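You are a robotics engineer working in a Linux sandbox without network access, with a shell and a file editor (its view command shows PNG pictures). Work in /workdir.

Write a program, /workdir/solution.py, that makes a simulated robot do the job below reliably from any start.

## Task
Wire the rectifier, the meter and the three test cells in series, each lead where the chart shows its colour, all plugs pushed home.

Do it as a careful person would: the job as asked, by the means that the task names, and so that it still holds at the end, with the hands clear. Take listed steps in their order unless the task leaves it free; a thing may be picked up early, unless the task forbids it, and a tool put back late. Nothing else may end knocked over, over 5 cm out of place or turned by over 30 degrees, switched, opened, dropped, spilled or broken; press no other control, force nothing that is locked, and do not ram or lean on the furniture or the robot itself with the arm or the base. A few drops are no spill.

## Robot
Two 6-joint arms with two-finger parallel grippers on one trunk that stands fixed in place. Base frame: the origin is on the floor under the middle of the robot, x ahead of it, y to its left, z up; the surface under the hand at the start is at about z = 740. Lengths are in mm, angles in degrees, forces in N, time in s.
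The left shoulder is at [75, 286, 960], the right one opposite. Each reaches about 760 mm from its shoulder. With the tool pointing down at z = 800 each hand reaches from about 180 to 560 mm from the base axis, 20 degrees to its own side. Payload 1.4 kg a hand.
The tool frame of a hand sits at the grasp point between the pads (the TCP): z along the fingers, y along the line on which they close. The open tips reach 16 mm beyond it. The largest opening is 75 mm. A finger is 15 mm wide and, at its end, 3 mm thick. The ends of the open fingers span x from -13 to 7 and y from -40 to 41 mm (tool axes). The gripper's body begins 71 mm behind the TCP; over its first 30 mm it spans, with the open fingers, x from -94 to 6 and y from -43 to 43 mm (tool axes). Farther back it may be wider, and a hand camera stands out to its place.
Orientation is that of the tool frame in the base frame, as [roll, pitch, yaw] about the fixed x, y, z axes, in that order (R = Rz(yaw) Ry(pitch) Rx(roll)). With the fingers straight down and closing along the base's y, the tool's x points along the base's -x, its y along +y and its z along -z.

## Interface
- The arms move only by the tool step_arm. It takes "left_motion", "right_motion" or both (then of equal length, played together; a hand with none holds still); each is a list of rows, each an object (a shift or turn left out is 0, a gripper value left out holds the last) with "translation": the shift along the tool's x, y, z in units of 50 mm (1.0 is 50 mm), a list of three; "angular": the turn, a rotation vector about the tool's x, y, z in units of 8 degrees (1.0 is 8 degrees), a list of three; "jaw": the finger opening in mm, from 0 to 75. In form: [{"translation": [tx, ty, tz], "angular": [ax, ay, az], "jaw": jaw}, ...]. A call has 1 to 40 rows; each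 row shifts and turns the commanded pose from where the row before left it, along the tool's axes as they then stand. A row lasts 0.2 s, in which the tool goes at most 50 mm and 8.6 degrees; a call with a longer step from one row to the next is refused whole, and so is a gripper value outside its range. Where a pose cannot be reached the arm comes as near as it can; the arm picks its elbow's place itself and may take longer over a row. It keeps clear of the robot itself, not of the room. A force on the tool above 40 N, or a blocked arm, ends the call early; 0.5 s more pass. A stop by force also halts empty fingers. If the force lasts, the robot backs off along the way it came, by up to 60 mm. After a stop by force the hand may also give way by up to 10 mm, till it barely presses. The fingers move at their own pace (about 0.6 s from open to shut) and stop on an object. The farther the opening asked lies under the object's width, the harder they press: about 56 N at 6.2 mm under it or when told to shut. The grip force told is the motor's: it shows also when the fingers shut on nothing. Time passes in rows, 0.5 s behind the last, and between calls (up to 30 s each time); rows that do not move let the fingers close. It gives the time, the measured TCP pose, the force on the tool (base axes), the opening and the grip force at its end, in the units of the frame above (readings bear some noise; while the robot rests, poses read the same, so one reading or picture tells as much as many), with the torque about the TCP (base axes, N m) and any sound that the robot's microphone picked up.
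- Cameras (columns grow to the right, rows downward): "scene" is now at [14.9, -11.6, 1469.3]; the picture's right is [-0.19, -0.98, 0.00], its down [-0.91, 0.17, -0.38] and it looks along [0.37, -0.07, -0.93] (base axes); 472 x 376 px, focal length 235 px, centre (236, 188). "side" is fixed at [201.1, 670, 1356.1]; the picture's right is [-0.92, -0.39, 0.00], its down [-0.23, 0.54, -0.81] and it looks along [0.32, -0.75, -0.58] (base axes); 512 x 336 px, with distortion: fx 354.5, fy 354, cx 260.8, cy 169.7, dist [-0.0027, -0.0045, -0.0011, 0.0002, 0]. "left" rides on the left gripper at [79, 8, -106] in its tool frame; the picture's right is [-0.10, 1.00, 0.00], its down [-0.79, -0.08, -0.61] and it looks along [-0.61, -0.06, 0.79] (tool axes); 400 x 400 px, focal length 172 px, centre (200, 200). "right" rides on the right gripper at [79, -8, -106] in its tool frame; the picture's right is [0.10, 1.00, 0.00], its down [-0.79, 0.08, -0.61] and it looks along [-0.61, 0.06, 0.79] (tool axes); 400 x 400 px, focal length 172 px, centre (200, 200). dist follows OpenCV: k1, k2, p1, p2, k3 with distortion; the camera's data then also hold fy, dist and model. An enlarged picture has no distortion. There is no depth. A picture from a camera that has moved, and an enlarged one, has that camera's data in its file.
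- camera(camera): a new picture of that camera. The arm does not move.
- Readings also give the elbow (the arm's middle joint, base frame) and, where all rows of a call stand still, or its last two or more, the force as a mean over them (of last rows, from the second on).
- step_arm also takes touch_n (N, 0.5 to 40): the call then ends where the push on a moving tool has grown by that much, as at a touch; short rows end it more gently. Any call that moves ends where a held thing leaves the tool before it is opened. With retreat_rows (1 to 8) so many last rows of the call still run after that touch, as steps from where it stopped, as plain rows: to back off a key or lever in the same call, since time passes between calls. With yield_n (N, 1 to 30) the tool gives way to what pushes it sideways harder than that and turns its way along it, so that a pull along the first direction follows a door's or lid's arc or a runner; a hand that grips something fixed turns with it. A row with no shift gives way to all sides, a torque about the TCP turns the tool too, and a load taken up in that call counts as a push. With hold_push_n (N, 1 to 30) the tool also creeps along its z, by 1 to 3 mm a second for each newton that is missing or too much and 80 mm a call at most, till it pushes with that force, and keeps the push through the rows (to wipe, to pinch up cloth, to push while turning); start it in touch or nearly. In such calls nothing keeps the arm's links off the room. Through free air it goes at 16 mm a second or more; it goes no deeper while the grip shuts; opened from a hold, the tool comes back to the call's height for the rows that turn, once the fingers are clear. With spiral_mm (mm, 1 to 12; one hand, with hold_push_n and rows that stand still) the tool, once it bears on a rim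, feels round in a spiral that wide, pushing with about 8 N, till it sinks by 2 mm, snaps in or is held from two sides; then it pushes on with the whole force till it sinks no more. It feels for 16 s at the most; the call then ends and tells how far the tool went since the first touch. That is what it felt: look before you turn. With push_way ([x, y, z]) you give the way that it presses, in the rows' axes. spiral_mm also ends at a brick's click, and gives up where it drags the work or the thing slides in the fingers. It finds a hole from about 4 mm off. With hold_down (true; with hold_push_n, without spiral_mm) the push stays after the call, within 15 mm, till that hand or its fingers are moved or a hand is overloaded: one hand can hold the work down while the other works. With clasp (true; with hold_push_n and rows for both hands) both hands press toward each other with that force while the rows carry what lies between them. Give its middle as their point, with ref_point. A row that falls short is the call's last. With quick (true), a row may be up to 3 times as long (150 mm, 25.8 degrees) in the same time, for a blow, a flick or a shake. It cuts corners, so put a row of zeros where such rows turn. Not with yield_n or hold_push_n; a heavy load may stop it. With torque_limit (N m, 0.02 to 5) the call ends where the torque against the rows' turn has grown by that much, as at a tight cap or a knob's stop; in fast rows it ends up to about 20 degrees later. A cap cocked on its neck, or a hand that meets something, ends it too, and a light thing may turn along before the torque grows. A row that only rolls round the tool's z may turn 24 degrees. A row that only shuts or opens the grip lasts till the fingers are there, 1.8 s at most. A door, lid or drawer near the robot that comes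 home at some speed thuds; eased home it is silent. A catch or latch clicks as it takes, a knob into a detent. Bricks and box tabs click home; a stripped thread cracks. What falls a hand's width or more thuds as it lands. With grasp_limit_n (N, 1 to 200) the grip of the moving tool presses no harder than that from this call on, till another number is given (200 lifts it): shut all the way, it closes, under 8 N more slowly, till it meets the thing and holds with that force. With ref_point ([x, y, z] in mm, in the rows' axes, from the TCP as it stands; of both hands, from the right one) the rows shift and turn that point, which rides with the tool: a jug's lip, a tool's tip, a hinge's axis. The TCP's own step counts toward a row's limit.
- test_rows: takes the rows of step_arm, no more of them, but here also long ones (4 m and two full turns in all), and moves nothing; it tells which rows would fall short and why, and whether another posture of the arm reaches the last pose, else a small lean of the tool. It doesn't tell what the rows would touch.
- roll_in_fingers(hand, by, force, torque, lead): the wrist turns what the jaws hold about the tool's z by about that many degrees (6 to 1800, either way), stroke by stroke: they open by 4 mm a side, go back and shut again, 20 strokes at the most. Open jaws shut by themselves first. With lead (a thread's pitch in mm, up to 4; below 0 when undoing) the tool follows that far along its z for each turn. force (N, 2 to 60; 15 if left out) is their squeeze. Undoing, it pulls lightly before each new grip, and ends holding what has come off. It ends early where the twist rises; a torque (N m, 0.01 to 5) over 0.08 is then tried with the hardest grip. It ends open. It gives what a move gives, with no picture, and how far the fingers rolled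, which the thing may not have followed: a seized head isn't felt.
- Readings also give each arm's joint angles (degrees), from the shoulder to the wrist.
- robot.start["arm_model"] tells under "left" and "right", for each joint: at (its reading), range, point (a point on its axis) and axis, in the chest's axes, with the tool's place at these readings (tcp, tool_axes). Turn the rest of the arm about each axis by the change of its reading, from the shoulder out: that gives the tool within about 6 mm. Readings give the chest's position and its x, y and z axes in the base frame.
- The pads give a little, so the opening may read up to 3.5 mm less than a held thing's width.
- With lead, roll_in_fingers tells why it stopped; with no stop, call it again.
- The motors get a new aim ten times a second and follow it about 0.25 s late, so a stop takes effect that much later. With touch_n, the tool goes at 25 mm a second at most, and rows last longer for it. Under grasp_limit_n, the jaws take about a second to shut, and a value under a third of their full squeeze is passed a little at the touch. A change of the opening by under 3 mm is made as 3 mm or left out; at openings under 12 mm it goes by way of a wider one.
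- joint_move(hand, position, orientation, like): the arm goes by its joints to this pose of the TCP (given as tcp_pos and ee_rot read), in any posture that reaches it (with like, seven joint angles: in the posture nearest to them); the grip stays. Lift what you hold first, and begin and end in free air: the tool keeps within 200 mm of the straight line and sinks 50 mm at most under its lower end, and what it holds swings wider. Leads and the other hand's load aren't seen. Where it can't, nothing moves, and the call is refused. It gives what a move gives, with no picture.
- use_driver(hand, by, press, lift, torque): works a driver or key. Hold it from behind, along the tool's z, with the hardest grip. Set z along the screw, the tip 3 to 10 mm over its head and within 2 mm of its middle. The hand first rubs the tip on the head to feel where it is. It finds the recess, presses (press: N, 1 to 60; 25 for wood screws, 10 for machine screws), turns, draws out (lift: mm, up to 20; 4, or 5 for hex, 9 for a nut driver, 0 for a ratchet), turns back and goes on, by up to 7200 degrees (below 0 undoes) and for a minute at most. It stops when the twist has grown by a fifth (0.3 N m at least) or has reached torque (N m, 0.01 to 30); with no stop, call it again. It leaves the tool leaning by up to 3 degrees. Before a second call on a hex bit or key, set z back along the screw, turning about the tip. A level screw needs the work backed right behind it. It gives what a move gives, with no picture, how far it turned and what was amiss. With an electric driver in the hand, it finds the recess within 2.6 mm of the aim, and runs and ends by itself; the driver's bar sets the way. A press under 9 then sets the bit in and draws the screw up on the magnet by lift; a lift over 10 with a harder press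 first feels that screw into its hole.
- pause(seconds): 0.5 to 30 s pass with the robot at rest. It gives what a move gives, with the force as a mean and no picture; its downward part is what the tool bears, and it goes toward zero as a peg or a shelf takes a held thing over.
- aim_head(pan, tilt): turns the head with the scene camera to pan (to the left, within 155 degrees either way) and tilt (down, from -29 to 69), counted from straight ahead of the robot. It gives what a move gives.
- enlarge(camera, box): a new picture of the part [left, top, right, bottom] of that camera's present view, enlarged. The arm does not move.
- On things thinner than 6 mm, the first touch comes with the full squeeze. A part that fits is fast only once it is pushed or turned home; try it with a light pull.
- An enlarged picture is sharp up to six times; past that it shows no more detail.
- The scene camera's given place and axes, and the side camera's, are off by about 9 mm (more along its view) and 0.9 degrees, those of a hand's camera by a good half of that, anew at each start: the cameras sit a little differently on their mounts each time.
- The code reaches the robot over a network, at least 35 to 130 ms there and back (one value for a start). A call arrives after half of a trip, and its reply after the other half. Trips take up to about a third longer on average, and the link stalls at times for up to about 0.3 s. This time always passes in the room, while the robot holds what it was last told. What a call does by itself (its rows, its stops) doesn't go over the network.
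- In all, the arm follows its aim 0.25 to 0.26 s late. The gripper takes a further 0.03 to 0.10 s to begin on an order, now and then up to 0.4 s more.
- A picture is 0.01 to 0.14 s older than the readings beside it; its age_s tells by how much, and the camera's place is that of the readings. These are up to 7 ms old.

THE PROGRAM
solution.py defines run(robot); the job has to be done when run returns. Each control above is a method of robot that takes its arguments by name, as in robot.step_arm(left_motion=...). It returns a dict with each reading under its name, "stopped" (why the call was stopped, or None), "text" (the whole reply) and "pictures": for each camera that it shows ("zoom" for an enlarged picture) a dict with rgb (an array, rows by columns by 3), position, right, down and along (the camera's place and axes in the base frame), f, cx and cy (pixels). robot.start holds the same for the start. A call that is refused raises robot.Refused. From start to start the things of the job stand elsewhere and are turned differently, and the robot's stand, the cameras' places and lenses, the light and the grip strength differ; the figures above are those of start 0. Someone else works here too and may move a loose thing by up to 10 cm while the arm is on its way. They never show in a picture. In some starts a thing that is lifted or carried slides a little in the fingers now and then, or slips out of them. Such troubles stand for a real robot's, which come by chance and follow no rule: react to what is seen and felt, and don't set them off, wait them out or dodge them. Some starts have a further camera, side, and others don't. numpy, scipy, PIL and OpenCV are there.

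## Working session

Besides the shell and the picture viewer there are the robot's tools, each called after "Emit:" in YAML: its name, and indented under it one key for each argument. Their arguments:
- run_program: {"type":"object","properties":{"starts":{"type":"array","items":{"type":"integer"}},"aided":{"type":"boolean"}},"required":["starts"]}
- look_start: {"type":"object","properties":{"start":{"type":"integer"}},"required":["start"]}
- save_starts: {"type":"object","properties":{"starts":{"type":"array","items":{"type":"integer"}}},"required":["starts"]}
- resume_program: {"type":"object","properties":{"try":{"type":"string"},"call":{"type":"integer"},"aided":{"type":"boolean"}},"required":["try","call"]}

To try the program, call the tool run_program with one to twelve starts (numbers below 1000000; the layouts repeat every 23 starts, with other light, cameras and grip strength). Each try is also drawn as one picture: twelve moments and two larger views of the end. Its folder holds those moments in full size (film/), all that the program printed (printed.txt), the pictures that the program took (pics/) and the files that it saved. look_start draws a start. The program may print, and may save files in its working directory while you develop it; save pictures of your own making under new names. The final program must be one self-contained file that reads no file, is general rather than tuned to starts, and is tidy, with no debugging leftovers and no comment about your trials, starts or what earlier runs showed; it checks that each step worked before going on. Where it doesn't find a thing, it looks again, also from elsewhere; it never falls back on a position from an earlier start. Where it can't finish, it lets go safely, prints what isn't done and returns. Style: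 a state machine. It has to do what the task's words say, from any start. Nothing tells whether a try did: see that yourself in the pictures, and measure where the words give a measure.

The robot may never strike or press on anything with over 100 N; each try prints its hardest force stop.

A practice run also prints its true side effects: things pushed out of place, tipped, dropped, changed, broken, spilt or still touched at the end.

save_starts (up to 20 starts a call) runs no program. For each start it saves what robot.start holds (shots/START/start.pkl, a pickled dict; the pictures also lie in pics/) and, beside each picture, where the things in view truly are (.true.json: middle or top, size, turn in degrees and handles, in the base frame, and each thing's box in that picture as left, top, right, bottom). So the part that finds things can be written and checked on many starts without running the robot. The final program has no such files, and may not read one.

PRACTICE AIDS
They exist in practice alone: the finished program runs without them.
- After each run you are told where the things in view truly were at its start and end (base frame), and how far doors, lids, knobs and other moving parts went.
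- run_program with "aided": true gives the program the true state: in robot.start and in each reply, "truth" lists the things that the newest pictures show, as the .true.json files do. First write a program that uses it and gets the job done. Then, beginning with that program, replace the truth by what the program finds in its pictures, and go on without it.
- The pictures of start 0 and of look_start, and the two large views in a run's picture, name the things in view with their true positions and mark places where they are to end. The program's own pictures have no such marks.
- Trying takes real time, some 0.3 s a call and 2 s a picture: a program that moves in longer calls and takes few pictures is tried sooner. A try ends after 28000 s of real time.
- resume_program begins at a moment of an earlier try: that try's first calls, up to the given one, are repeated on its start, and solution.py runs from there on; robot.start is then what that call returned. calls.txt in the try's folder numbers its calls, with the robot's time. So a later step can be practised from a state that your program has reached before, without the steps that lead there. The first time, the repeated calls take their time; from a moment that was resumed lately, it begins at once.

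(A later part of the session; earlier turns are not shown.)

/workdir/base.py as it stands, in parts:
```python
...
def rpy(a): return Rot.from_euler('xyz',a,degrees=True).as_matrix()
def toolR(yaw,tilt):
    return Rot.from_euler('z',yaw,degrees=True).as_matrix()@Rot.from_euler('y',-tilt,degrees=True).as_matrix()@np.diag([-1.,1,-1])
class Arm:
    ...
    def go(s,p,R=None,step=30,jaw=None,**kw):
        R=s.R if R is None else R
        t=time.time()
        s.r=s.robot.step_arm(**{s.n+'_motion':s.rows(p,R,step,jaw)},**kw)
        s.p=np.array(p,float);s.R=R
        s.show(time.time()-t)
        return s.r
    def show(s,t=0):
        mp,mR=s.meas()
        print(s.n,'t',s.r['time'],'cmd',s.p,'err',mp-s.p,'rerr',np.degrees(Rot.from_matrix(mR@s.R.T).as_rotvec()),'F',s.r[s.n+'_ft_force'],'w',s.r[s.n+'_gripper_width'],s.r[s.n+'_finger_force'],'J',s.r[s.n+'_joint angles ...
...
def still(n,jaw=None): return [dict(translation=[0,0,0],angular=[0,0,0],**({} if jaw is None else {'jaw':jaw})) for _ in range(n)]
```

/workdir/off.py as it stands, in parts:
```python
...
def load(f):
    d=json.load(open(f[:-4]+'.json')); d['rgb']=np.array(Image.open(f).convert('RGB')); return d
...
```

View /workdir/v/a.png

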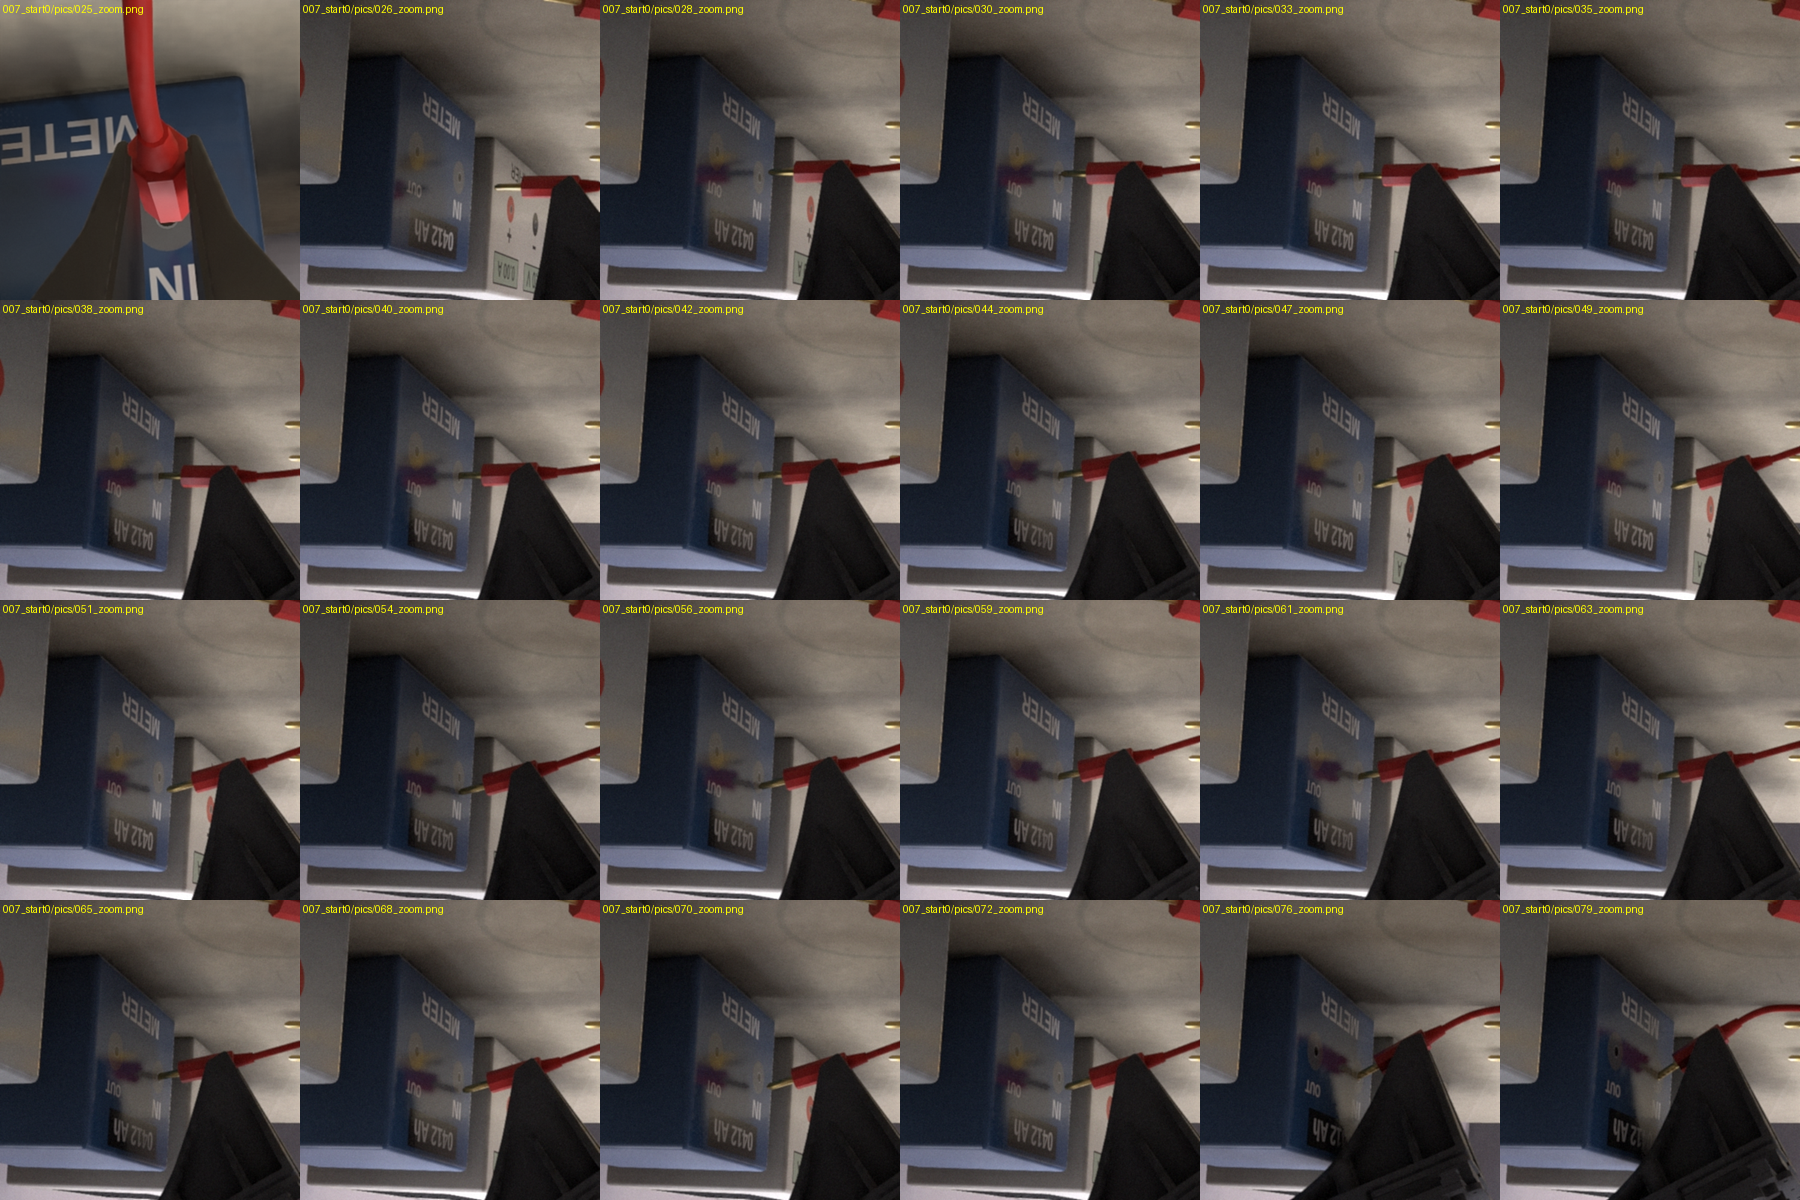

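```bash
cd /workdir
cat base.py > solution.py; cat >> solution.py <<'E'
def run(robot):
    rng=np.random.default_rng(1);log=[]
    for name,y in(('left',120),('right',-330)):
        A=Arm(robot,name)
        def rec(tag): log.append((name,tag,A.p.copy(),A.R.copy(),{k:v for k,v in A.r.items() if k.startswith(name) or k=='time'}))
        def seq(poses,tag):
            rows=[]
            for p,R in poses:
                rows+=A.rows(p,R,50);A.p=np.array(p,float);A.R=R
            A.r=robot.step_arm(**{name+'_motion':rows});rec(tag)
        p0=np.array([400,y,830.]);R0=toolR(0,38)
        A.go(p0,R0,jaw=10);rec('go')
        for ax in range(3):
            for d in list(range(1,9))+list(range(7,-5,-1)):
                seq([(p0+np.eye(3)[ax]*d,R0)],'ramp%d'%ax)
            seq([(p0,R0)],'back')
        for k in range(25):
            seq([(p0+rng.normal(size=3)*6,Rot.from_rotvec(rng.normal(size=3)*0.03).as_matrix()@R0)],'rand')
        for k in range(3):
            A.r=robot.pause(seconds=2);rec('pause')
        A.go([300,np.sign(y)*400,950],toolR(0,20))
    pickle.dump((log,robot.start['arm_model']),open('log.pkl','wb'))
E
```

```text
(no output)
```

Emit:
run_program:
  starts: [3,11]

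```text
start 3: the program ran to its end; ended at 161 s after 186 calls; force stops 0; side effects: none; picture: runs/008_start3/film.png
truly, at the start (base frame, mm): red lead middle [379.0, 87.0, 744.0]; red plug middle [467.0, 110.0, 746.0], turned -102.0 degrees; red plug middle [449.0, 31.0, 746.0], turned -102.0 degrees; yellow lead middle [392.0, 104.0, 743.0]; yellow plug middle [471.0, 146.0, 746.0], turned -89.0 degrees; yellow plug middle [473.0, 66.0, 746.0], turned -88.0 degrees; green lead middle [317.0, -331.0, 743.0]; green plug middle [385.0, -273.0, 746.0], turned -76.0 degrees; green plug middle [404.0, -351.0, 746.0], turned -76.0 degrees; blue lead middle [375.0, -173.0, 743.0]; blue plug middle [460.0, -142.0, 746.0], turned -97.0 degrees; blue plug middle [450.0, -222.0, 746.0], turned -97.0 degrees; black lead middle [243.0, -67.0, 634.0]; black plug middle [376.0, -386.0, 746.0], turned -104.0 degrees; black plug middle [324.0, 283.0, 746.0], turned -61.0 degrees
truly, at the end (base frame, mm): red lead middle [379.0, 87.0, 744.0]; red plug middle [467.0, 110.0, 746.0], turned -102.0 degrees; red plug middle [449.0, 31.0, 746.0], turned -102.0 degrees; yellow lead middle [392.0, 104.0, 743.0]; yellow plug middle [471.0, 146.0, 746.0], turned -89.0 degrees; yellow plug middle [473.0, 66.0, 746.0], turned -88.0 degrees; green lead middle [317.0, -331.0, 743.0]; green plug middle [385.0, -273.0, 746.0], turned -76.0 degrees; green plug middle [404.0, -351.0, 746.0], turned -76.0 degrees; blue lead middle [375.0, -173.0, 743.0]; blue plug middle [460.0, -142.0, 746.0], turned -97.0 degrees; blue plug middle [450.0, -222.0, 746.0], turned -97.0 degrees; black lead middle [243.0, -67.0, 634.0]; black plug middle [376.0, -386.0, 746.0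], turned -104.0 degrees; black plug middle [324.0, 283.0, 746.0], turned -61.0 degrees
left t 3.2 cmd [400. 120. 830.] err [-2.9  2.7 -1.3] rerr [ 0.2  0.4 -0.3] F [-0.9, 2.3, 2.5] w 10.1 0.0 J [33.3, 15.9, 0.0, 128.5, 2.8, 109.5, 27.1] stop None [] 2.6s
left t 80.9 cmd [300. 400. 950.] err [-0.5 -1.3 -2.2] rerr [ 0.5 -0.2  0.3] F [-1.2, -1.4, -1.1] w 10.1 0.1 J [-23.5, -11.1, 0.0, 121.7, 50.5, 82.6, -22.1] stop None [] 2.2s
right t 83.2 cmd [ 400. -330.  830.] err [1.  1.  1.8] rerr [-0.3  0.1 -0.3] F [-1.2, 1.8, 3.7] w 9.5 0.0 J [-5.8, 5.9, 0.0, 141.5, -5.2, 87.0, -4.5] stop None [] 2.6s
right t 161.2 cmd [ 300. -400.  950.] err [-1.6 -0.4 -1.4] rerr [ 0.1  0.6 -0.1] F [1.7, 1.3, -3.2] w 9.5 0.1 J [-24.1, -10.3, 0.0, 120.7, 51.8, 82.2, -22.8] stop None [] 1.9s

start 11: the program ran to its end; ended at 166 s after 186 calls; force stops 0; side effects: none; picture: runs/008_start11/film.png
truly, at the start (base frame, mm): red lead middle [337.0, 125.0, 743.0]; red plug middle [426.0, 113.0, 746.0], turned -125.0 degrees; red plug middle [381.0, 47.0, 746.0], turned -125.0 degrees; yellow lead middle [370.0, 245.0, 743.0]; yellow plug middle [450.0, 284.0, 746.0], turned -90.0 degrees; yellow plug middle [450.0, 204.0, 746.0], turned -90.0 degrees; green lead middle [298.0, -215.0, 743.0]; green plug middle [387.0, -226.0, 746.0], turned -124.0 degrees; green plug middle [342.0, -292.0, 746.0], turned -124.0 degrees; blue lead middle [331.0, -112.0, 743.0]; blue plug middle [412.0, -73.0, 746.0], turned -91.0 degrees; blue plug middle [411.0, -153.0, 746.0], turned -91.0 degrees; black lead middle [239.0, 0.0, 622.0]; black plug middle [301.0, -359.0, 746.0], turned -136.0 degrees; black plug middle [353.0, 327.0, 746.0], turned -61.0 degrees
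truly, at the end (base frame, mm): red lead middle [337.0, 125.0, 743.0]; red plug middle [426.0, 113.0, 746.0], turned -125.0 degrees; red plug middle [381.0, 47.0, 746.0], turned -125.0 degrees; yellow lead middle [370.0, 245.0, 743.0]; yellow plug middle [450.0, 284.0, 746.0], turned -90.0 degrees; yellow plug middle [450.0, 204.0, 746.0], turned -90.0 degrees; green lead middle [298.0, -215.0, 743.0]; green plug middle [387.0, -226.0, 746.0], turned -124.0 degrees; green plug middle [342.0, -292.0, 746.0], turned -124.0 degrees; blue lead middle [331.0, -112.0, 743.0]; blue plug middle [412.0, -73.0, 746.0], turned -91.0 degrees; blue plug middle [411.0, -153.0, 746.0], turned -91.0 degrees; black lead middle [239.0, 0.0, 622.0]; black plug middle [301.0, -359.0, 746.0], turned -136.0 degrees; black plug middle [353.0, 327.0, 746.0], turned -61.0 degrees
left t 3.7 cmd [400. 120. 830.] err [ 0.4  1.2 -0.3] rerr [-0.1 -0.1  0.1] F [4.0, -1.3, 1.3] w 10.1 0.0 J [33.2, 16.2, 0.0, 128.1, 2.5, 109.8, 27.4] stop None [] 2.6s
left t 84.1 cmd [300. 400. 950.] err [-0.1  0.6 -3.8] rerr [ 0.2 -0.2  0.5] F [-1.1, -1.6, -4.2] w 10.1 0.1 J [-24.1, -10.7, 0.0, 121.7, 50.3, 82.2, -22.4] stop None [] 2.6s
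right t 86.5 cmd [ 400. -330.  830.] err [ 0.7 -0.9  2. ] rerr [ 0.2 -0.1  0. ] F [-3.1, 0.0, 2.1] w 10.0 0.1 J [-6.6, 5.8, 0.0, 141.6, -5.4, 85.8, -5.1] stop None [] 3.0s
right t 165.9 cmd [ 300. -400.  950.] err [ 0.1  0.2 -3. ] rerr [ 0.   0.4 -0.4] F [-0.6, 2.0, -3.1] w 10.0 0.1 J [-23.9, -10.2, 0.0, 121.0, 51.0, 82.3, -22.3] stop None [] 2.5s
```

```bash
ls /workdir/runs/*
```

```text
/workdir/runs/002_start1:
pics

/workdir/runs/004_start0:
calls.txt
film
film.png
pics
printed.txt
solution.py

/workdir/runs/005_start0:
calls.txt
film
film.png
pics
printed.txt
solution.py

/workdir/runs/006_start0:
calls.txt
film
film.png
pics
printed.txt
solution.py

/workdir/runs/007_start0:
calls.txt
film
film.png
pics
printed.txt
solution.py

/workdir/runs/008_start11:
calls.txt
film
film.png
log.pkl
pics
printed.txt
solution.py

/workdir/runs/008_start3:
calls.txt
film
film.png
log.pkl
pics
printed.txt
solution.py
```

```bash
cd /workdir; cat > kin.py <<'E'
import numpy as np
from scipy.spatial.transform import Rotation as Rot
IDX=[0,1,3,4,5,6]
class Kin:
    def __init__(s,m):
        s.q0=np.radians(np.array(m['at'])[IDX]);s.pt=np.array(m['point'])[IDX]+[0,0,960];s.ax=np.array(m['axis'])[IDX];s.ax/=np.linalg.norm(s.ax,axis=1)[:,None]
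        s.tcp=np.array(m['tcp'])+[0,0,960];u,_,v=np.linalg.svd(np.array(m['tool_axes']).T);s.R=u@v
    def fk(s,q):
        R=np.eye(3);t=np.zeros(3);ax=[];pt=[]
        for j in range(6):
            ax.append(R@s.ax[j]);pt.append(R@s.pt[j]+t)
            Q=Rot.from_rotvec(s.ax[j]*(q[j]-s.q0[j])).as_matrix()
            t=t+R@(s.pt[j]-Q@s.pt[j]);R=R@Q
        p=R@s.tcp+t;ax=np.array(ax)
        return p,R@s.R,np.vstack([np.cross(ax,p-np.array(pt)).T,ax.T])
    def ik(s,p,R,q):
        q=q.copy()
        for _ in range(8):
            a,b,J=s.fk(q);q+=np.linalg.solve(J,np.r_[p-a,Rot.from_matrix(R@b.T).as_rotvec()])
        return q
E
python3 - <<'E'
import pickle
from base import *
from kin import *
np.set_printoptions(precision=2)
for run in('008_start3','008_start11'):
  log,m=pickle.load(open(f'runs/{run}/log.pkl','rb'))
  for name in('left','right'):
    K=Kin(m[name]);D=[];T=[];Q=[]
    for n,tag,p,R,r in log:
        if n!=name: continue
        qr=np.radians(np.array(r[n+'_joint angles'])[IDX])
        q=K.ik(np.array(r[n+'_tcp_pos']),rpy(r[n+'_ee_rot']),qr);qc=K.ik(p,R,qr)
        J=K.fk(q)[2];tau=J[:3].T@np.array(r[n+'_ft_force'])/1000+J[3:].T@np.array(r[n+'_ft_torque'])
        D.append(np.degrees(qc-q));T.append(tau);Q.append(np.degrees(q))
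        if run=='008_start3' and name=='left' and tag in('ramp0','ramp2','pause'): print(tag,p,np.array(r[n+'_tcp_pos'])-p,np.degrees(qc),np.degrees(qc-q),tau)
    D=np.array(D);T=np.array(T)
    print(run,name,np.degrees(q-qr),'\n min',D.min(0),'\n max',D.max(0),'\n kp',[round(np.polyfit(np.radians(D[:,j]),T[:,j],1)[0],1) for j in range(6)],[round(np.corrcoef(D[:,j],T[:,j])[0,1],2) for j in range(6)])
print(K.fk(q)[2])
E
```

```text
ramp0 [401. 120. 830.] [-2.3  1.7  0.4] [ 33.37  16.36 127.7    2.8  109.79  27.43] [ 0.13  0.56 -0.57 -0.05  0.33  0.32] [-0.37  0.01  0.44  0.29  0.17 -0.09]
ramp0 [402. 120. 830.] [-3.1  1.6 -0.9] [ 33.27  16.51 127.5    2.83 109.74  27.34] [ 0.07  0.39 -0.6  -0.07  0.35  0.27] [ 0.07 -0.06  0.69  0.49 -0.   -0.06]
ramp0 [403. 120. 830.] [-1.4  0.1  1. ] [ 33.18  16.66 127.3    2.85 109.68  27.26] [-0.04  0.49 -0.46  0.18  0.16  0.11] [-0.28 -0.3  -0.28 -0.03  0.1  -0.03]
ramp0 [404. 120. 830.] [-2.2  0.6 -0.2] [ 33.08  16.81 127.1    2.88 109.63  27.17] [-0.06  0.41 -0.64  0.29  0.11  0.05] [-0.61  0.13  0.53  0.32  0.25 -0.06]
ramp0 [405. 120. 830.] [-2.   1.  -0.2] [ 32.99  16.96 126.9    2.9  109.58  27.09] [-0.03  0.38 -0.6   0.24  0.04  0.07] [-0.02  0.67  1.09  0.55 -0.01 -0.02]
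ramp0 [406. 120. 830.] [-3.   1.  -0.1] [ 32.89  17.11 126.69   2.93 109.53  27.  ] [-0.12  0.55 -0.8   0.24 -0.01 -0.02] [ 0.29  0.11  0.64  0.37 -0.09 -0.01]
ramp0 [407. 120. 830.] [-1.9  0.8  0.7] [ 32.8   17.26 126.49   2.95 109.48  26.92] [-0.1   0.55 -0.67  0.31 -0.09  0.07] [-0.    0.16  0.61  0.36 -0.    0.02]
ramp0 [408. 120. 830.] [-0.8  1.1  1.1] [ 32.71  17.41 126.29   2.98 109.43  26.84] [ 0.01  0.49 -0.53  0.32 -0.13  0.1 ] [ 0.33  0.16  0.55  0.32 -0.13  0.04]
ramp0 [407. 120. 830.] [0.  0.8 1.1] [ 32.8   17.26 126.49   2.95 109.48  26.92] [ 0.06  0.36 -0.35  0.32 -0.05  0.23] [ 0.08 -0.31 -0.19 -0.05  0.01  0.01]
ramp0 [406. 120. 830.] [ 0.5 -0.1  1.3] [ 32.89  17.11 126.69   2.93 109.53  27.  ] [-0.03  0.22 -0.09  0.18 -0.1   0.16] [ 0.    0.12 -0.15 -0.12 -0.04  0.01]
ramp0 [405. 120. 830.] [ 1.  -0.3  0.8] [ 32.99  16.96 126.9    2.9  109.58  27.09] [ 0.01  0.07 -0.03  0.31 -0.02  0.28] [ 0.09 -0.65 -0.87 -0.41  0.01  0.04]
ramp0 [404. 120. 830.] [ 0.7  0.3 -0.2] [ 33.08  16.81 127.1    2.88 109.63  27.17] [ 0.09 -0.06 -0.04  0.27  0.08  0.36] [ 0.35 -0.2  -0.39 -0.19 -0.12  0.01]
ramp0 [403. 120. 830.] [ 0.1  0.7 -1.3] [ 33.18  16.66 127.3    2.85 109.68  27.26] [ 0.12 -0.18 -0.09  0.24  0.15  0.4 ] [ 0.08  0.04 -0.39 -0.26 -0.07 -0.  ]
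ramp0 [402. 120. 830.] [ 1.   0.7 -1.3] [ 33.27  16.51 127.5    2.83 109.74  27.34] [ 0.21 -0.32  0.09  0.22  0.2   0.48] [-0.29 -0.21 -0.66 -0.37  0.14 -0.02]
ramp0 [401. 120. 830.] [ 0.3 -0.3 -0.5] [ 33.37  16.36 127.7    2.8  109.79  27.43] [ 0.05 -0.09 -0.05  0.28  0.25  0.4 ] [-0.65  0.44  0.94  0.5   0.26 -0.18]
ramp0 [400. 120. 830.] [ 1.   0.6 -0.8] [ 33.46  16.21 127.9    2.78 109.84  27.51] [ 0.26 -0.2   0.05  0.22  0.35  0.47] [ 0.78 -0.66 -2.74 -1.59 -0.4   0.2 ]
ramp0 [399. 120. 830.] [ 0.6 -0.1 -1.7] [ 33.56  16.07 128.1    2.76 109.89  27.6 ] [ 0.14 -0.39  0.11  0.23  0.35  0.49] [-0.33  0.07 -0.51 -0.32  0.11 -0.08]
ramp0 [398. 120. 830.] [-0.5  0.7 -2.2] [ 33.66  15.92 128.3    2.74 109.95  27.69] [ 0.14 -0.28 -0.12  0.22  0.31  0.44] [-0.01 -0.21 -1.15 -0.66 -0.05  0.04]
ramp0 [397. 120. 830.] [-1.   0.6 -2.3] [ 33.76  15.77 128.5    2.72 110.    27.77] [ 0.07 -0.24 -0.22  0.24  0.27  0.38] [-0.01 -0.1  -0.64 -0.38 -0.05 -0.01]
ramp0 [396. 120. 830.] [ 0.2 -0.1 -1.3] [ 33.85  15.62 128.7    2.7  110.05  27.86] [ 0.06 -0.25 -0.01  0.26  0.21  0.36] [-0.07 -0.28 -1.29 -0.73 -0.    0.06]
ramp2 [400. 120. 831.] [ 0.7 -2.1  0. ] [ 33.46  16.06 127.82   3.02 109.84  27.51] [-0.17 -0.11 -0.04  0.56  0.09  0.08] [-0.13 -0.4  -0.85 -0.47  0.06  0.07]
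ramp2 [400. 120. 832.] [ 0.4 -1.8 -0.9] [ 33.46  15.91 127.73   3.26 109.84  27.51] [-0.18 -0.24 -0.06  0.57  0.04  0.03] [-0.05  0.07 -0.34 -0.27 -0.01  0.05]
ramp2 [400. 120. 833.] [ 0.4 -1.4 -0.7] [ 33.46  15.76 127.64   3.5  109.84  27.51] [-0.12 -0.17 -0.11  0.56  0.08  0.08] [-0.33  0.39 -0.03 -0.15  0.09  0.02]
ramp2 [400. 120. 834.] [ 0.3 -1.4 -1.8] [ 33.46  15.6  127.55   3.74 109.84  27.51] [-0.13 -0.32 -0.23  0.82  0.07  0.07] [-0.04 -0.42 -0.83 -0.45  0.    0.07]
ramp2 [400. 120. 835.] [-1.  -0.8 -2.9] [ 33.46  15.45 127.47   3.98 109.84  27.51] [-0.15 -0.37 -0.29  0.59  0.07  0.01] [-0.32  0.56  0.6   0.19  0.08 -0.  ]
ramp2 [400. 120. 836.] [-0.8 -0.8 -3.2] [ 33.46  15.31 127.38   4.22 109.84  27.51] [-0.16 -0.41 -0.38  0.8   0.02  0.04] [ 0.38  0.25  0.03 -0.07 -0.19  0.05]
ramp2 [400. 120. 837.] [-1.4 -0.7 -3.4] [ 33.46  15.16 127.29   4.46 109.84  27.51] [-0.22 -0.41 -0.37  0.63 -0.05 -0.07] [-0.09  0.28 -0.17 -0.2  -0.   -0.01]
ramp2 [400. 120. 838.] [-0.8  0.3 -2.3] [ 33.46  15.01 127.19   4.69 109.84  27.51] [ 0.   -0.16 -0.47  0.69  0.11  0.18] [ 0.24  2.16  2.03  0.68 -0.28  0.1 ]
ramp2 [400. 120. 837.] [-1.3  0.1 -1.8] [ 33.46  15.16 127.29   4.46 109.84  27.51] [-0.09 -0.1  -0.33  0.32  0.02  0.05] [ 0.22  0.02  0.08  0.02 -0.09  0.05]
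ramp2 [400. 120. 836.] [-1.1 -0.2 -1.1] [ 33.46  15.31 127.38   4.22 109.84  27.51] [-0.12 -0.06 -0.19  0.12  0.    0.03] [-0.33  0.36  1.05  0.64  0.13 -0.1 ]
ramp2 [400. 120. 835.] [-1.  -0.5  0.2] [ 33.46  15.45 127.47   3.98 109.84  27.51] [-0.14  0.16 -0.16  0.02  0.04  0.06] [ 0.27 -0.71 -1.77 -0.94 -0.11  0.07]
ramp2 [400. 120. 834.] [-0.7 -0.6  1.3] [ 33.46  15.6  127.55   3.74 109.84  27.51] [-0.15  0.3  -0.08 -0.11 -0.02  0.08] [ 0.01 -0.1   0.12  0.13 -0.02 -0.  ]
ramp2 [400. 120. 833.] [-0.8 -1.8  0.6] [ 33.46  15.76 127.64   3.5  109.84  27.51] [-0.32  0.15 -0.14  0.19 -0.07 -0.02] [ 0.14 -0.24  0.72  0.62  0.02 -0.13]
ramp2 [400. 120. 832.] [-0.4 -1.3  1.7] [ 33.46  15.91 127.73   3.26 109.84  27.51] [-0.16  0.34 -0.1   0.06  0.11  0.13] [ 0.31  0.13  0.2   0.13 -0.15  0.01]
ramp2 [400. 120. 831.] [-0.1 -1.4  2. ] [ 33.46  16.06 127.82   3.02 109.84  27.51] [-0.17  0.32  0.03 -0.08  0.05  0.04] [-0.18 -0.32 -0.38 -0.15  0.09 -0.02]
ramp2 [400. 120. 830.] [ 0.  -1.4  2.1] [ 33.46  16.21 127.9    2.78 109.84  27.51] [-0.16  0.32  0.05 -0.1   0.05  0.05] [-0.    0.02  0.19  0.15  0.   -0.03]
ramp2 [400. 120. 829.] [ 0.6 -1.2  2.5] [ 33.46  16.37 127.99   2.54 109.84  27.51] [-0.09  0.35  0.08 -0.04  0.04  0.13] [-0.15 -0.68 -0.66 -0.24  0.1   0.  ]
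ramp2 [400. 120. 828.] [ 0.8 -1.5  1.7] [ 33.46  16.52 128.07   2.3  109.84  27.51] [-0.12  0.16  0.09  0.12  0.03  0.11] [ 0.13 -0.46 -0.52 -0.22 -0.05  0.03]
ramp2 [400. 120. 827.] [ 0.  -0.8  1.3] [ 33.46  16.68 128.15   2.07 109.84  27.51] [-0.11  0.23 -0.05  0.06 -0.01  0.07] [-0.16 -0.2  -0.11 -0.    0.06 -0.  ]
ramp2 [400. 120. 826.] [ 0.9 -1.1  0.9] [ 33.46  16.84 128.24   1.83 109.84  27.51] [-0.05  0.07 -0.01  0.34  0.07  0.17] [ 0.09 -0.79 -0.42 -0.02  0.06  0.  ]
pause [403.07 117.47 828.63] [ 0.13  0.13 -1.33] [ 33.36  17.23 126.69   3.1  108.99  25.45] [ 0.02 -0.26  0.03  0.12  0.    0.02] [ 0.48  0.13 -0.02 -0.02 -0.19  0.04]
pause [403.07 117.47 828.63] [ 0.13  0.23 -1.33] [ 33.36  17.23 126.69   3.1  108.99  25.45] [ 0.04 -0.25  0.02  0.13  0.01  0.04] [-0.12 -0.04 -0.55 -0.37  0.04  0.07]
pause [403.07 117.47 828.63] [ 0.13  0.33 -1.33] [ 33.36  17.23 126.69   3.1  108.99  25.45] [ 0.05 -0.24  0.    0.14  0.02  0.05] [ 0.46  0.31 -0.05 -0.11 -0.23  0.06]
008_start3 left [ 0.01 -0.02  0.09 -0.04 -0.03 -0.1 ] 
 min [-0.36 -0.65 -0.94 -0.43 -0.57 -0.31] 
 max [0.56 0.56 0.42 0.89 0.71 0.59] 
 kp [np.float64(-35.3), np.float64(2.1), np.float64(-116.4), np.float64(24.2), np.float64(11.2), np.float64(-8.9)] [np.float64(-0.3), np.float64(0.02), np.float64(-0.54), np.float64(0.19), np.float64(0.3), np.float64(-0.29)]
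008_start3 right [ 0.07  0.08 -0.07 -0.02  0.07  0.05] 
 min [-0.5  -0.61 -0.43 -0.72 -0.78 -0.47] 
 max [0.37 0.6  0.73 0.4  0.63 0.39] 
 kp [np.float64(-39.9), np.float64(-11.5), np.float64(-116.2), np.float64(22.6), np.float64(10.8), np.float64(-8.7)] [np.float64(-0.42), np.float64(-0.12), np.float64(-0.51), np.float64(0.2), np.float64(0.38), np.float64(-0.36)]
008_start11 left [ 0.01  0.09 -0.19  0.18  0.02  0.03] 
 min [-0.5  -1.19 -0.69 -0.78 -0.64 -0.38] 
 max [0.46 0.68 0.51 0.61 0.41 0.43] 
 kp [np.float64(-17.7), np.float64(-15.3), np.float64(-77.8), np.float64(26.3), np.float64(12.3), np.float64(-9.5)] [np.float64(-0.18), np.float64(-0.27), np.float64(-0.35), np.float64(0.24), np.float64(0.33), np.float64(-0.34)]
008_start11 right [-0.05  0.03  0.02 -0.06 -0.    0.02] 
 min [-0.6  -0.8  -0.52 -0.8  -0.58 -0.6 ] 
 max [0.4  0.94 0.76 0.76 0.53 0.39] 
 kp [np.float64(-6.2), np.float64(-2.5), np.float64(-67.1), np.float64(18.4), np.float64(-0.1), np.float64(-8.6)] [np.float64(-0.1), np.float64(-0.04), np.float64(-0.47), np.float64(0.31), np.float64(-0.01), np.float64(-0.52)]
[[  28.3  -130.42 -390.69 -219.37  -12.84    0.32]
 [ 341.3    14.28   42.79   24.02 -165.66   43.94]
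 [  -0.   -322.33 -288.18 -104.09   -7.36    0.76]
 [   0.      0.11    0.11    0.11   -0.81    0.59]
 [   0.      0.99    0.99    0.99    0.09    0.01]
 [   1.      0.     -0.      0.     -0.58   -0.81]]
```

```bash
cd /workdir; cat base.py > solution.py; cat >> solution.py <<'E'
def run(robot):
    rng=np.random.default_rng(1);log=[]
    x0={66:493,428:540}.get(int(robot.start['left_tcp_pos'][1]),493)
    for name,y in(('left',255),('right',-160)):
        A=Arm(robot,name)
        def rec(tag): log.append((name,tag,A.p.copy(),A.R.copy(),{k:v for k,v in A.r.items() if k.startswith(name) or k=='time'}))
        def seq(poses,tag):
            rows=[]
            for p,R in poses:
                rows+=A.rows(p,R,10);A.p=np.array(p,float);A.R=R
            A.r=robot.step_arm(**{name+'_motion':rows+still(3)});rec(tag);A.show()
        R0=toolR(0,48)
        p0=np.array([460,y,790.])
        A.go([400,y,880],R0,jaw=0);A.go(p0,R0)
        for d in(10,15,20,25,30,40,50,60,40,20):
            seq([(p0+[d,0,0],R0)],'x')
        for d in((40,8,0),(40,-8,0),(40,0,8),(40,0,-8),(0,0,0)):
            seq([(p0+d,R0)],'xl')
        p0=np.array([455,y,765.])
        for d in(0,5,10,15,20,30,40,20):
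            seq([(p0-[0,0,d],R0)],'z')
        for d in((8,0,-30),(-8,0,-30),(0,8,-30),(0,-8,-30),(0,0,30)):
            seq([(p0+d,R0)],'zl')
        A.go([300,np.sign(y)*400,950],toolR(0,20))
    pickle.dump((log,robot.start['arm_model']),open('log.pkl','wb'))
E
```

```text
(no output)
```

Emit:
run_program:
  starts: [0,23]

```text
start 0: the program ran to its end; ended at 99 s after 62 calls; force stops 4, the hardest at 45 N; side effects: none; picture: runs/009_start0/film.png
truly, at the start (base frame, mm): red lead middle [322.0, 43.0, 743.0]; red plug middle [408.0, 66.0, 746.0], turned -101.0 degrees; red plug middle [392.0, -12.0, 746.0], turned -101.0 degrees; yellow lead middle [328.0, 192.0, 743.0]; yellow plug middle [413.0, 220.0, 746.0], turned -98.0 degrees; yellow plug middle [401.0, 141.0, 746.0], turned -98.0 degrees; green lead middle [252.0, -296.0, 743.0]; green plug middle [310.0, -228.0, 746.0], turned -66.0 degrees; green plug middle [342.0, -301.0, 746.0], turned -66.0 degrees; blue lead middle [344.0, -92.0, 743.0]; blue plug middle [426.0, -57.0, 746.0], turned -94.0 degrees; blue plug middle [422.0, -137.0, 746.0], turned -94.0 degrees; black lead middle [200.0, -76.0, 633.0]; black plug middle [313.0, -400.0, 746.0], turned -117.0 degrees; black plug middle [301.0, 259.0, 746.0], turned -56.0 degrees
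truly, at the end (base frame, mm): red lead middle [322.0, 43.0, 743.0]; red plug middle [408.0, 66.0, 746.0], turned -101.0 degrees; red plug middle [392.0, -12.0, 746.0], turned -101.0 degrees; yellow lead middle [328.0, 192.0, 743.0]; yellow plug middle [413.0, 220.0, 746.0], turned -98.0 degrees; yellow plug middle [401.0, 141.0, 746.0], turned -98.0 degrees; green lead middle [252.0, -296.0, 743.0]; green plug middle [310.0, -228.0, 746.0], turned -66.0 degrees; green plug middle [342.0, -301.0, 746.0], turned -66.0 degrees; blue lead middle [344.0, -92.0, 743.0]; blue plug middle [426.0, -57.0, 746.0], turned -94.0 degrees; blue plug middle [422.0, -137.0, 746.0], turned -94.0 degrees; black lead middle [200.0, -76.0, 633.0]; black plug middle [313.0, -400.0, 746.0], turned -117.0 degrees; black plug middle [301.0, 259.0, 746.0], turned -56.0 degrees
8.1, 18.3] stop None [] 0.0s
right t 79.2 cmd [ 455. -160.  760.] err [-46.2  -3.9   1.6] rerr [-2.5  6.7  1.6] F [-0.5, -0.2, 1.4] w 0.0 0.0 J [27.2, 27.0, 0.0, 138.1, -22.8, 108.1, 18.3] stop None [] 0.0s
right t 80.7 cmd [ 455. -160.  755.] err [-45.9  -4.4   6.1] rerr [-2.4  6.5  1.6] F [-2.0, -0.8, 6.9] w 0.0 0.1 J [27.2, 27.1, 0.0, 138.4, -23.5, 108.1, 18.2] stop None [] 0.0s
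right t 82.1 cmd [ 455. -160.  750.] err [-45.9  -4.6  10.4] rerr [-2.8  6.2  1.4] F [-5.7, -1.4, 12.4] w 0.0 0.0 J [27.4, 27.4, 0.0, 138.4, -23.8, 108.8, 18.2] stop None [] 0.0s
right t 83.5 cmd [ 455. -160.  745.] err [-45.6  -5.1  14.8] rerr [-2.9  6.1  1.4] F [-9.1, -1.4, 18.0] w 0.0 0.1 J [27.4, 27.5, 0.0, 138.6, -24.3, 108.8, 18.1] stop None [] 0.0s
right t 84.9 cmd [ 455. -160.  735.] err [-46.4  -4.6  23.4] rerr [-3.6  4.8  1.4] F [-15.4, -1.2, 28.6] w 0.0 0.2 J [28.1, 28.0, 0.0, 139.3, -26.3, 110.2, 17.9] stop None [] 0.0s
right t 85.8 cmd [ 455. -160.  725.] err [-49.1  -6.2  36. ] rerr [-5.   4.8  1.2] F [-2.9, 0.9, 3.7] w 0.0 0.1 J [28.8, 27.2, 0.0, 139.6, -25.3, 111.7, 17.7] stop stopped in row 2 (right hand): the force on the tool passed its limit at 42 N (the readings are from after the stop); the commanded pose is now the measured one [] 0.0s
right t 87.4 cmd [ 455. -160.  745.] err [-46.8  -6.6  30.1] rerr [-4.4  5.   1.2] F [-0.3, 0.5, -1.6] w 0.0 0.1 J [28.2, 24.1, 0.0, 139.0, -21.7, 110.9, 17.7] stop None [] 0.0s
right t 89.0 cmd [ 463. -160.  735.] err [-47.3  -6.2  32.8] rerr [-4.   4.7  1.1] F [-1.2, 0.0, 1.0] w 0.0 0.0 J [27.5, 26.6, 0.0, 137.8, -23.5, 110.3, 17.4] stop None [] 0.0s
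right t 90.6 cmd [ 447. -160.  735.] err [-46.9  -5.9  30. ] rerr [-4.1  5.4  1.6] F [1.6, 0.3, -0.8] w 0.0 0.1 J [28.7, 25.4, 0.0, 140.6, -24.3, 110.5, 18.1] stop None [] 0.0s
right t 92.2 cmd [ 455. -152.  735.] err [-45.6  -4.6  32.1] rerr [-3.6  4.5  1.6] F [-1.0, -1.0, 0.8] w 0.0 0.0 J [29.4, 26.5, 0.0, 138.4, -24.0, 110.9, 18.7] stop None [] 0.0s
right t 93.8 cmd [ 455. -168.  735.] err [-46.1  -4.8  30.7] rerr [-4.2  5.1  1.1] F [0.9, 1.4, -1.6] w 0.0 0.1 J [26.9, 25.9, 0.0, 139.8, -24.6, 109.9, 16.9] stop None [] 0.0s
right t 96.4 cmd [ 455. -160.  795.] err [-42.4   0.3  30.5] rerr [-3.8  5.1  1.7] F [-0.1, -0.2, -1.5] w 0.0 0.1 J [28.5, 14.6, 0.0, 134.8, -8.2, 110.4, 18.0] stop None [] 0.0s
right t 99.2 cmd [ 300. -400.  950.] err [-21.6  11.9  57.3] rerr [-4.1  5.1  1.5] F [-4.8, 0.9, -6.4] w 0.0 0.0 J [-19.3, -12.8, 0.0, 109.1, 68.5, 88.4, -21.3] stop None [] 2.9s

start 23: the program ran to its end; ended at 101 s after 62 calls; force stops 4, the hardest at 52 N; side effects: none; picture: runs/009_start23/film.png
truly, at the start (base frame, mm): red lead middle [322.0, 43.0, 743.0]; red plug middle [408.0, 66.0, 746.0], turned -101.0 degrees; red plug middle [392.0, -12.0, 746.0], turned -101.0 degrees; yellow lead middle [328.0, 192.0, 743.0]; yellow plug middle [413.0, 220.0, 746.0], turned -98.0 degrees; yellow plug middle [401.0, 141.0, 746.0], turned -98.0 degrees; green lead middle [252.0, -296.0, 743.0]; green plug middle [310.0, -228.0, 746.0], turned -66.0 degrees; green plug middle [342.0, -301.0, 746.0], turned -66.0 degrees; blue lead middle [344.0, -92.0, 743.0]; blue plug middle [426.0, -57.0, 746.0], turned -94.0 degrees; blue plug middle [422.0, -137.0, 746.0], turned -94.0 degrees; black lead middle [200.0, -76.0, 633.0]; black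 plug middle [313.0, -400.0, 746.0], turned -117.0 degrees; black plug middle [301.0, 259.0, 746.0], turned -56.0 degrees
truly, at the end (base frame, mm): red lead middle [322.0, 43.0, 743.0]; red plug middle [408.0, 66.0, 746.0], turned -101.0 degrees; red plug middle [392.0, -12.0, 746.0], turned -101.0 degrees; yellow lead middle [328.0, 192.0, 743.0]; yellow plug middle [413.0, 220.0, 746.0], turned -98.0 degrees; yellow plug middle [401.0, 141.0, 746.0], turned -98.0 degrees; green lead middle [252.0, -296.0, 743.0]; green plug middle [310.0, -228.0, 746.0], turned -66.0 degrees; green plug middle [342.0, -301.0, 746.0], turned -66.0 degrees; blue lead middle [344.0, -92.0, 743.0]; blue plug middle [426.0, -57.0, 746.0], turned -94.0 degrees; blue plug middle [422.0, -137.0, 746.0], turned -94.0 degrees; black lead middle [200.0, -76.0, 633.0]; black plug middle [313.0, -400.0, 746.0], turned -117.0 degrees; black plug middle [301.0, 259.0, 746.0], turned -56.0 degrees
8, 18.2] stop None [] 0.0s
right t 80.7 cmd [ 455. -160.  760.] err [-33.9  -1.1   3.4] rerr [-1.8  4.2  1.1] F [-0.1, -0.5, 0.9] w 0.0 0.0 J [27.1, 28.3, 0.0, 137.4, -25.9, 108.9, 18.2] stop None [] 0.0s
right t 82.1 cmd [ 455. -160.  755.] err [-33.9  -1.2   6.5] rerr [-1.9  4.   1. ] F [-0.3, -0.1, 5.0] w 0.0 0.1 J [27.2, 28.8, 0.0, 137.5, -26.7, 109.1, 18.3] stop None [] 0.0s
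right t 83.5 cmd [ 455. -160.  750.] err [-33.8  -1.3  10.8] rerr [-1.8  3.8  1. ] F [-4.7, -0.9, 10.5] w 0.0 0.1 J [27.2, 28.9, 0.0, 137.7, -27.3, 109.1, 18.3] stop None [] 0.0s
right t 85.0 cmd [ 455. -160.  745.] err [-33.7  -1.9  15.2] rerr [-1.9  3.4  0.8] F [-7.1, -2.0, 14.5] w 0.0 0.0 J [27.2, 29.1, 0.0, 138.1, -28.3, 109.4, 18.2] stop None [] 0.0s
right t 86.4 cmd [ 455. -160.  735.] err [-34.   -1.7  23.7] rerr [-3.   2.5  0.6] F [-15.0, -1.1, 27.7] w 0.0 0.1 J [28.0, 29.7, 0.0, 138.3, -29.4, 111.1, 18.0] stop None [] 0.0s
right t 87.4 cmd [ 455. -160.  725.] err [-35.8  -2.9  36.1] rerr [-4.2  2.   0.4] F [-3.7, -0.6, 2.6] w 0.0 0.1 J [28.5, 29.1, 0.0, 138.7, -29.2, 112.5, 17.7] stop stopped in row 2 (right hand): the force on the tool passed its limit at 43 N (the readings are from after the stop); the commanded pose is now the measured one [] 0.0s
right t 89.0 cmd [ 455. -160.  745.] err [-35.1  -2.6  30.7] rerr [-4.1  2.4  0.3] F [-1.2, 0.5, -1.1] w 0.0 0.1 J [28.5, 25.8, 0.0, 138.1, -24.8, 112.3, 17.9] stop None [] 0.0s
right t 90.7 cmd [ 463. -160.  735.] err [-34.9  -2.1  33.4] rerr [-3.4  2.4  0.3] F [-1.1, 0.1, 0.5] w 0.0 0.1 J [27.6, 28.3, 0.0, 136.7, -26.4, 111.3, 17.6] stop None [] 0.0s
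right t 92.3 cmd [ 447. -160.  735.] err [-34.4  -1.7  31.1] rerr [-3.4  2.9  0.8] F [2.0, 0.2, -0.6] w 0.0 0.1 J [28.7, 27.1, 0.0, 139.7, -27.4, 111.6, 18.4] stop None [] 0.0s
right t 93.9 cmd [ 455. -152.  735.] err [-32.9  -1.1  34.4] rerr [-2.9  2.1  0.7] F [0.1, -1.0, 1.3] w 0.0 0.0 J [29.3, 27.9, 0.0, 137.3, -26.6, 112.0, 18.8] stop None [] 0.0s
right t 95.5 cmd [ 455. -168.  735.] err [-35.6  -2.4  30.3] rerr [-3.6  2.9  0.3] F [1.4, 0.7, -1.4] w 0.0 0.1 J [26.9, 27.5, 0.0, 139.1, -27.7, 110.8, 17.1] stop None [] 0.0s
right t 98.2 cmd [ 455. -160.  795.] err [-33.    1.2  29.6] rerr [-3.3  2.9  0.8] F [-0.2, -1.0, -0.8] w 0.0 0.1 J [28.4, 16.0, 0.0, 134.9, -11.8, 111.3, 18.1] stop None [] 0.0s
right t 101.0 cmd [ 300. -400.  950.] err [-22.3  10.1  52.3] rerr [-3.7  2.3  0.6] F [-2.5, 2.0, -5.2] w 0.0 0.0 J [-20.7, -15.3, 0.0, 112.3, 65.2, 86.9, -21.5] stop None [] 3.2s
```

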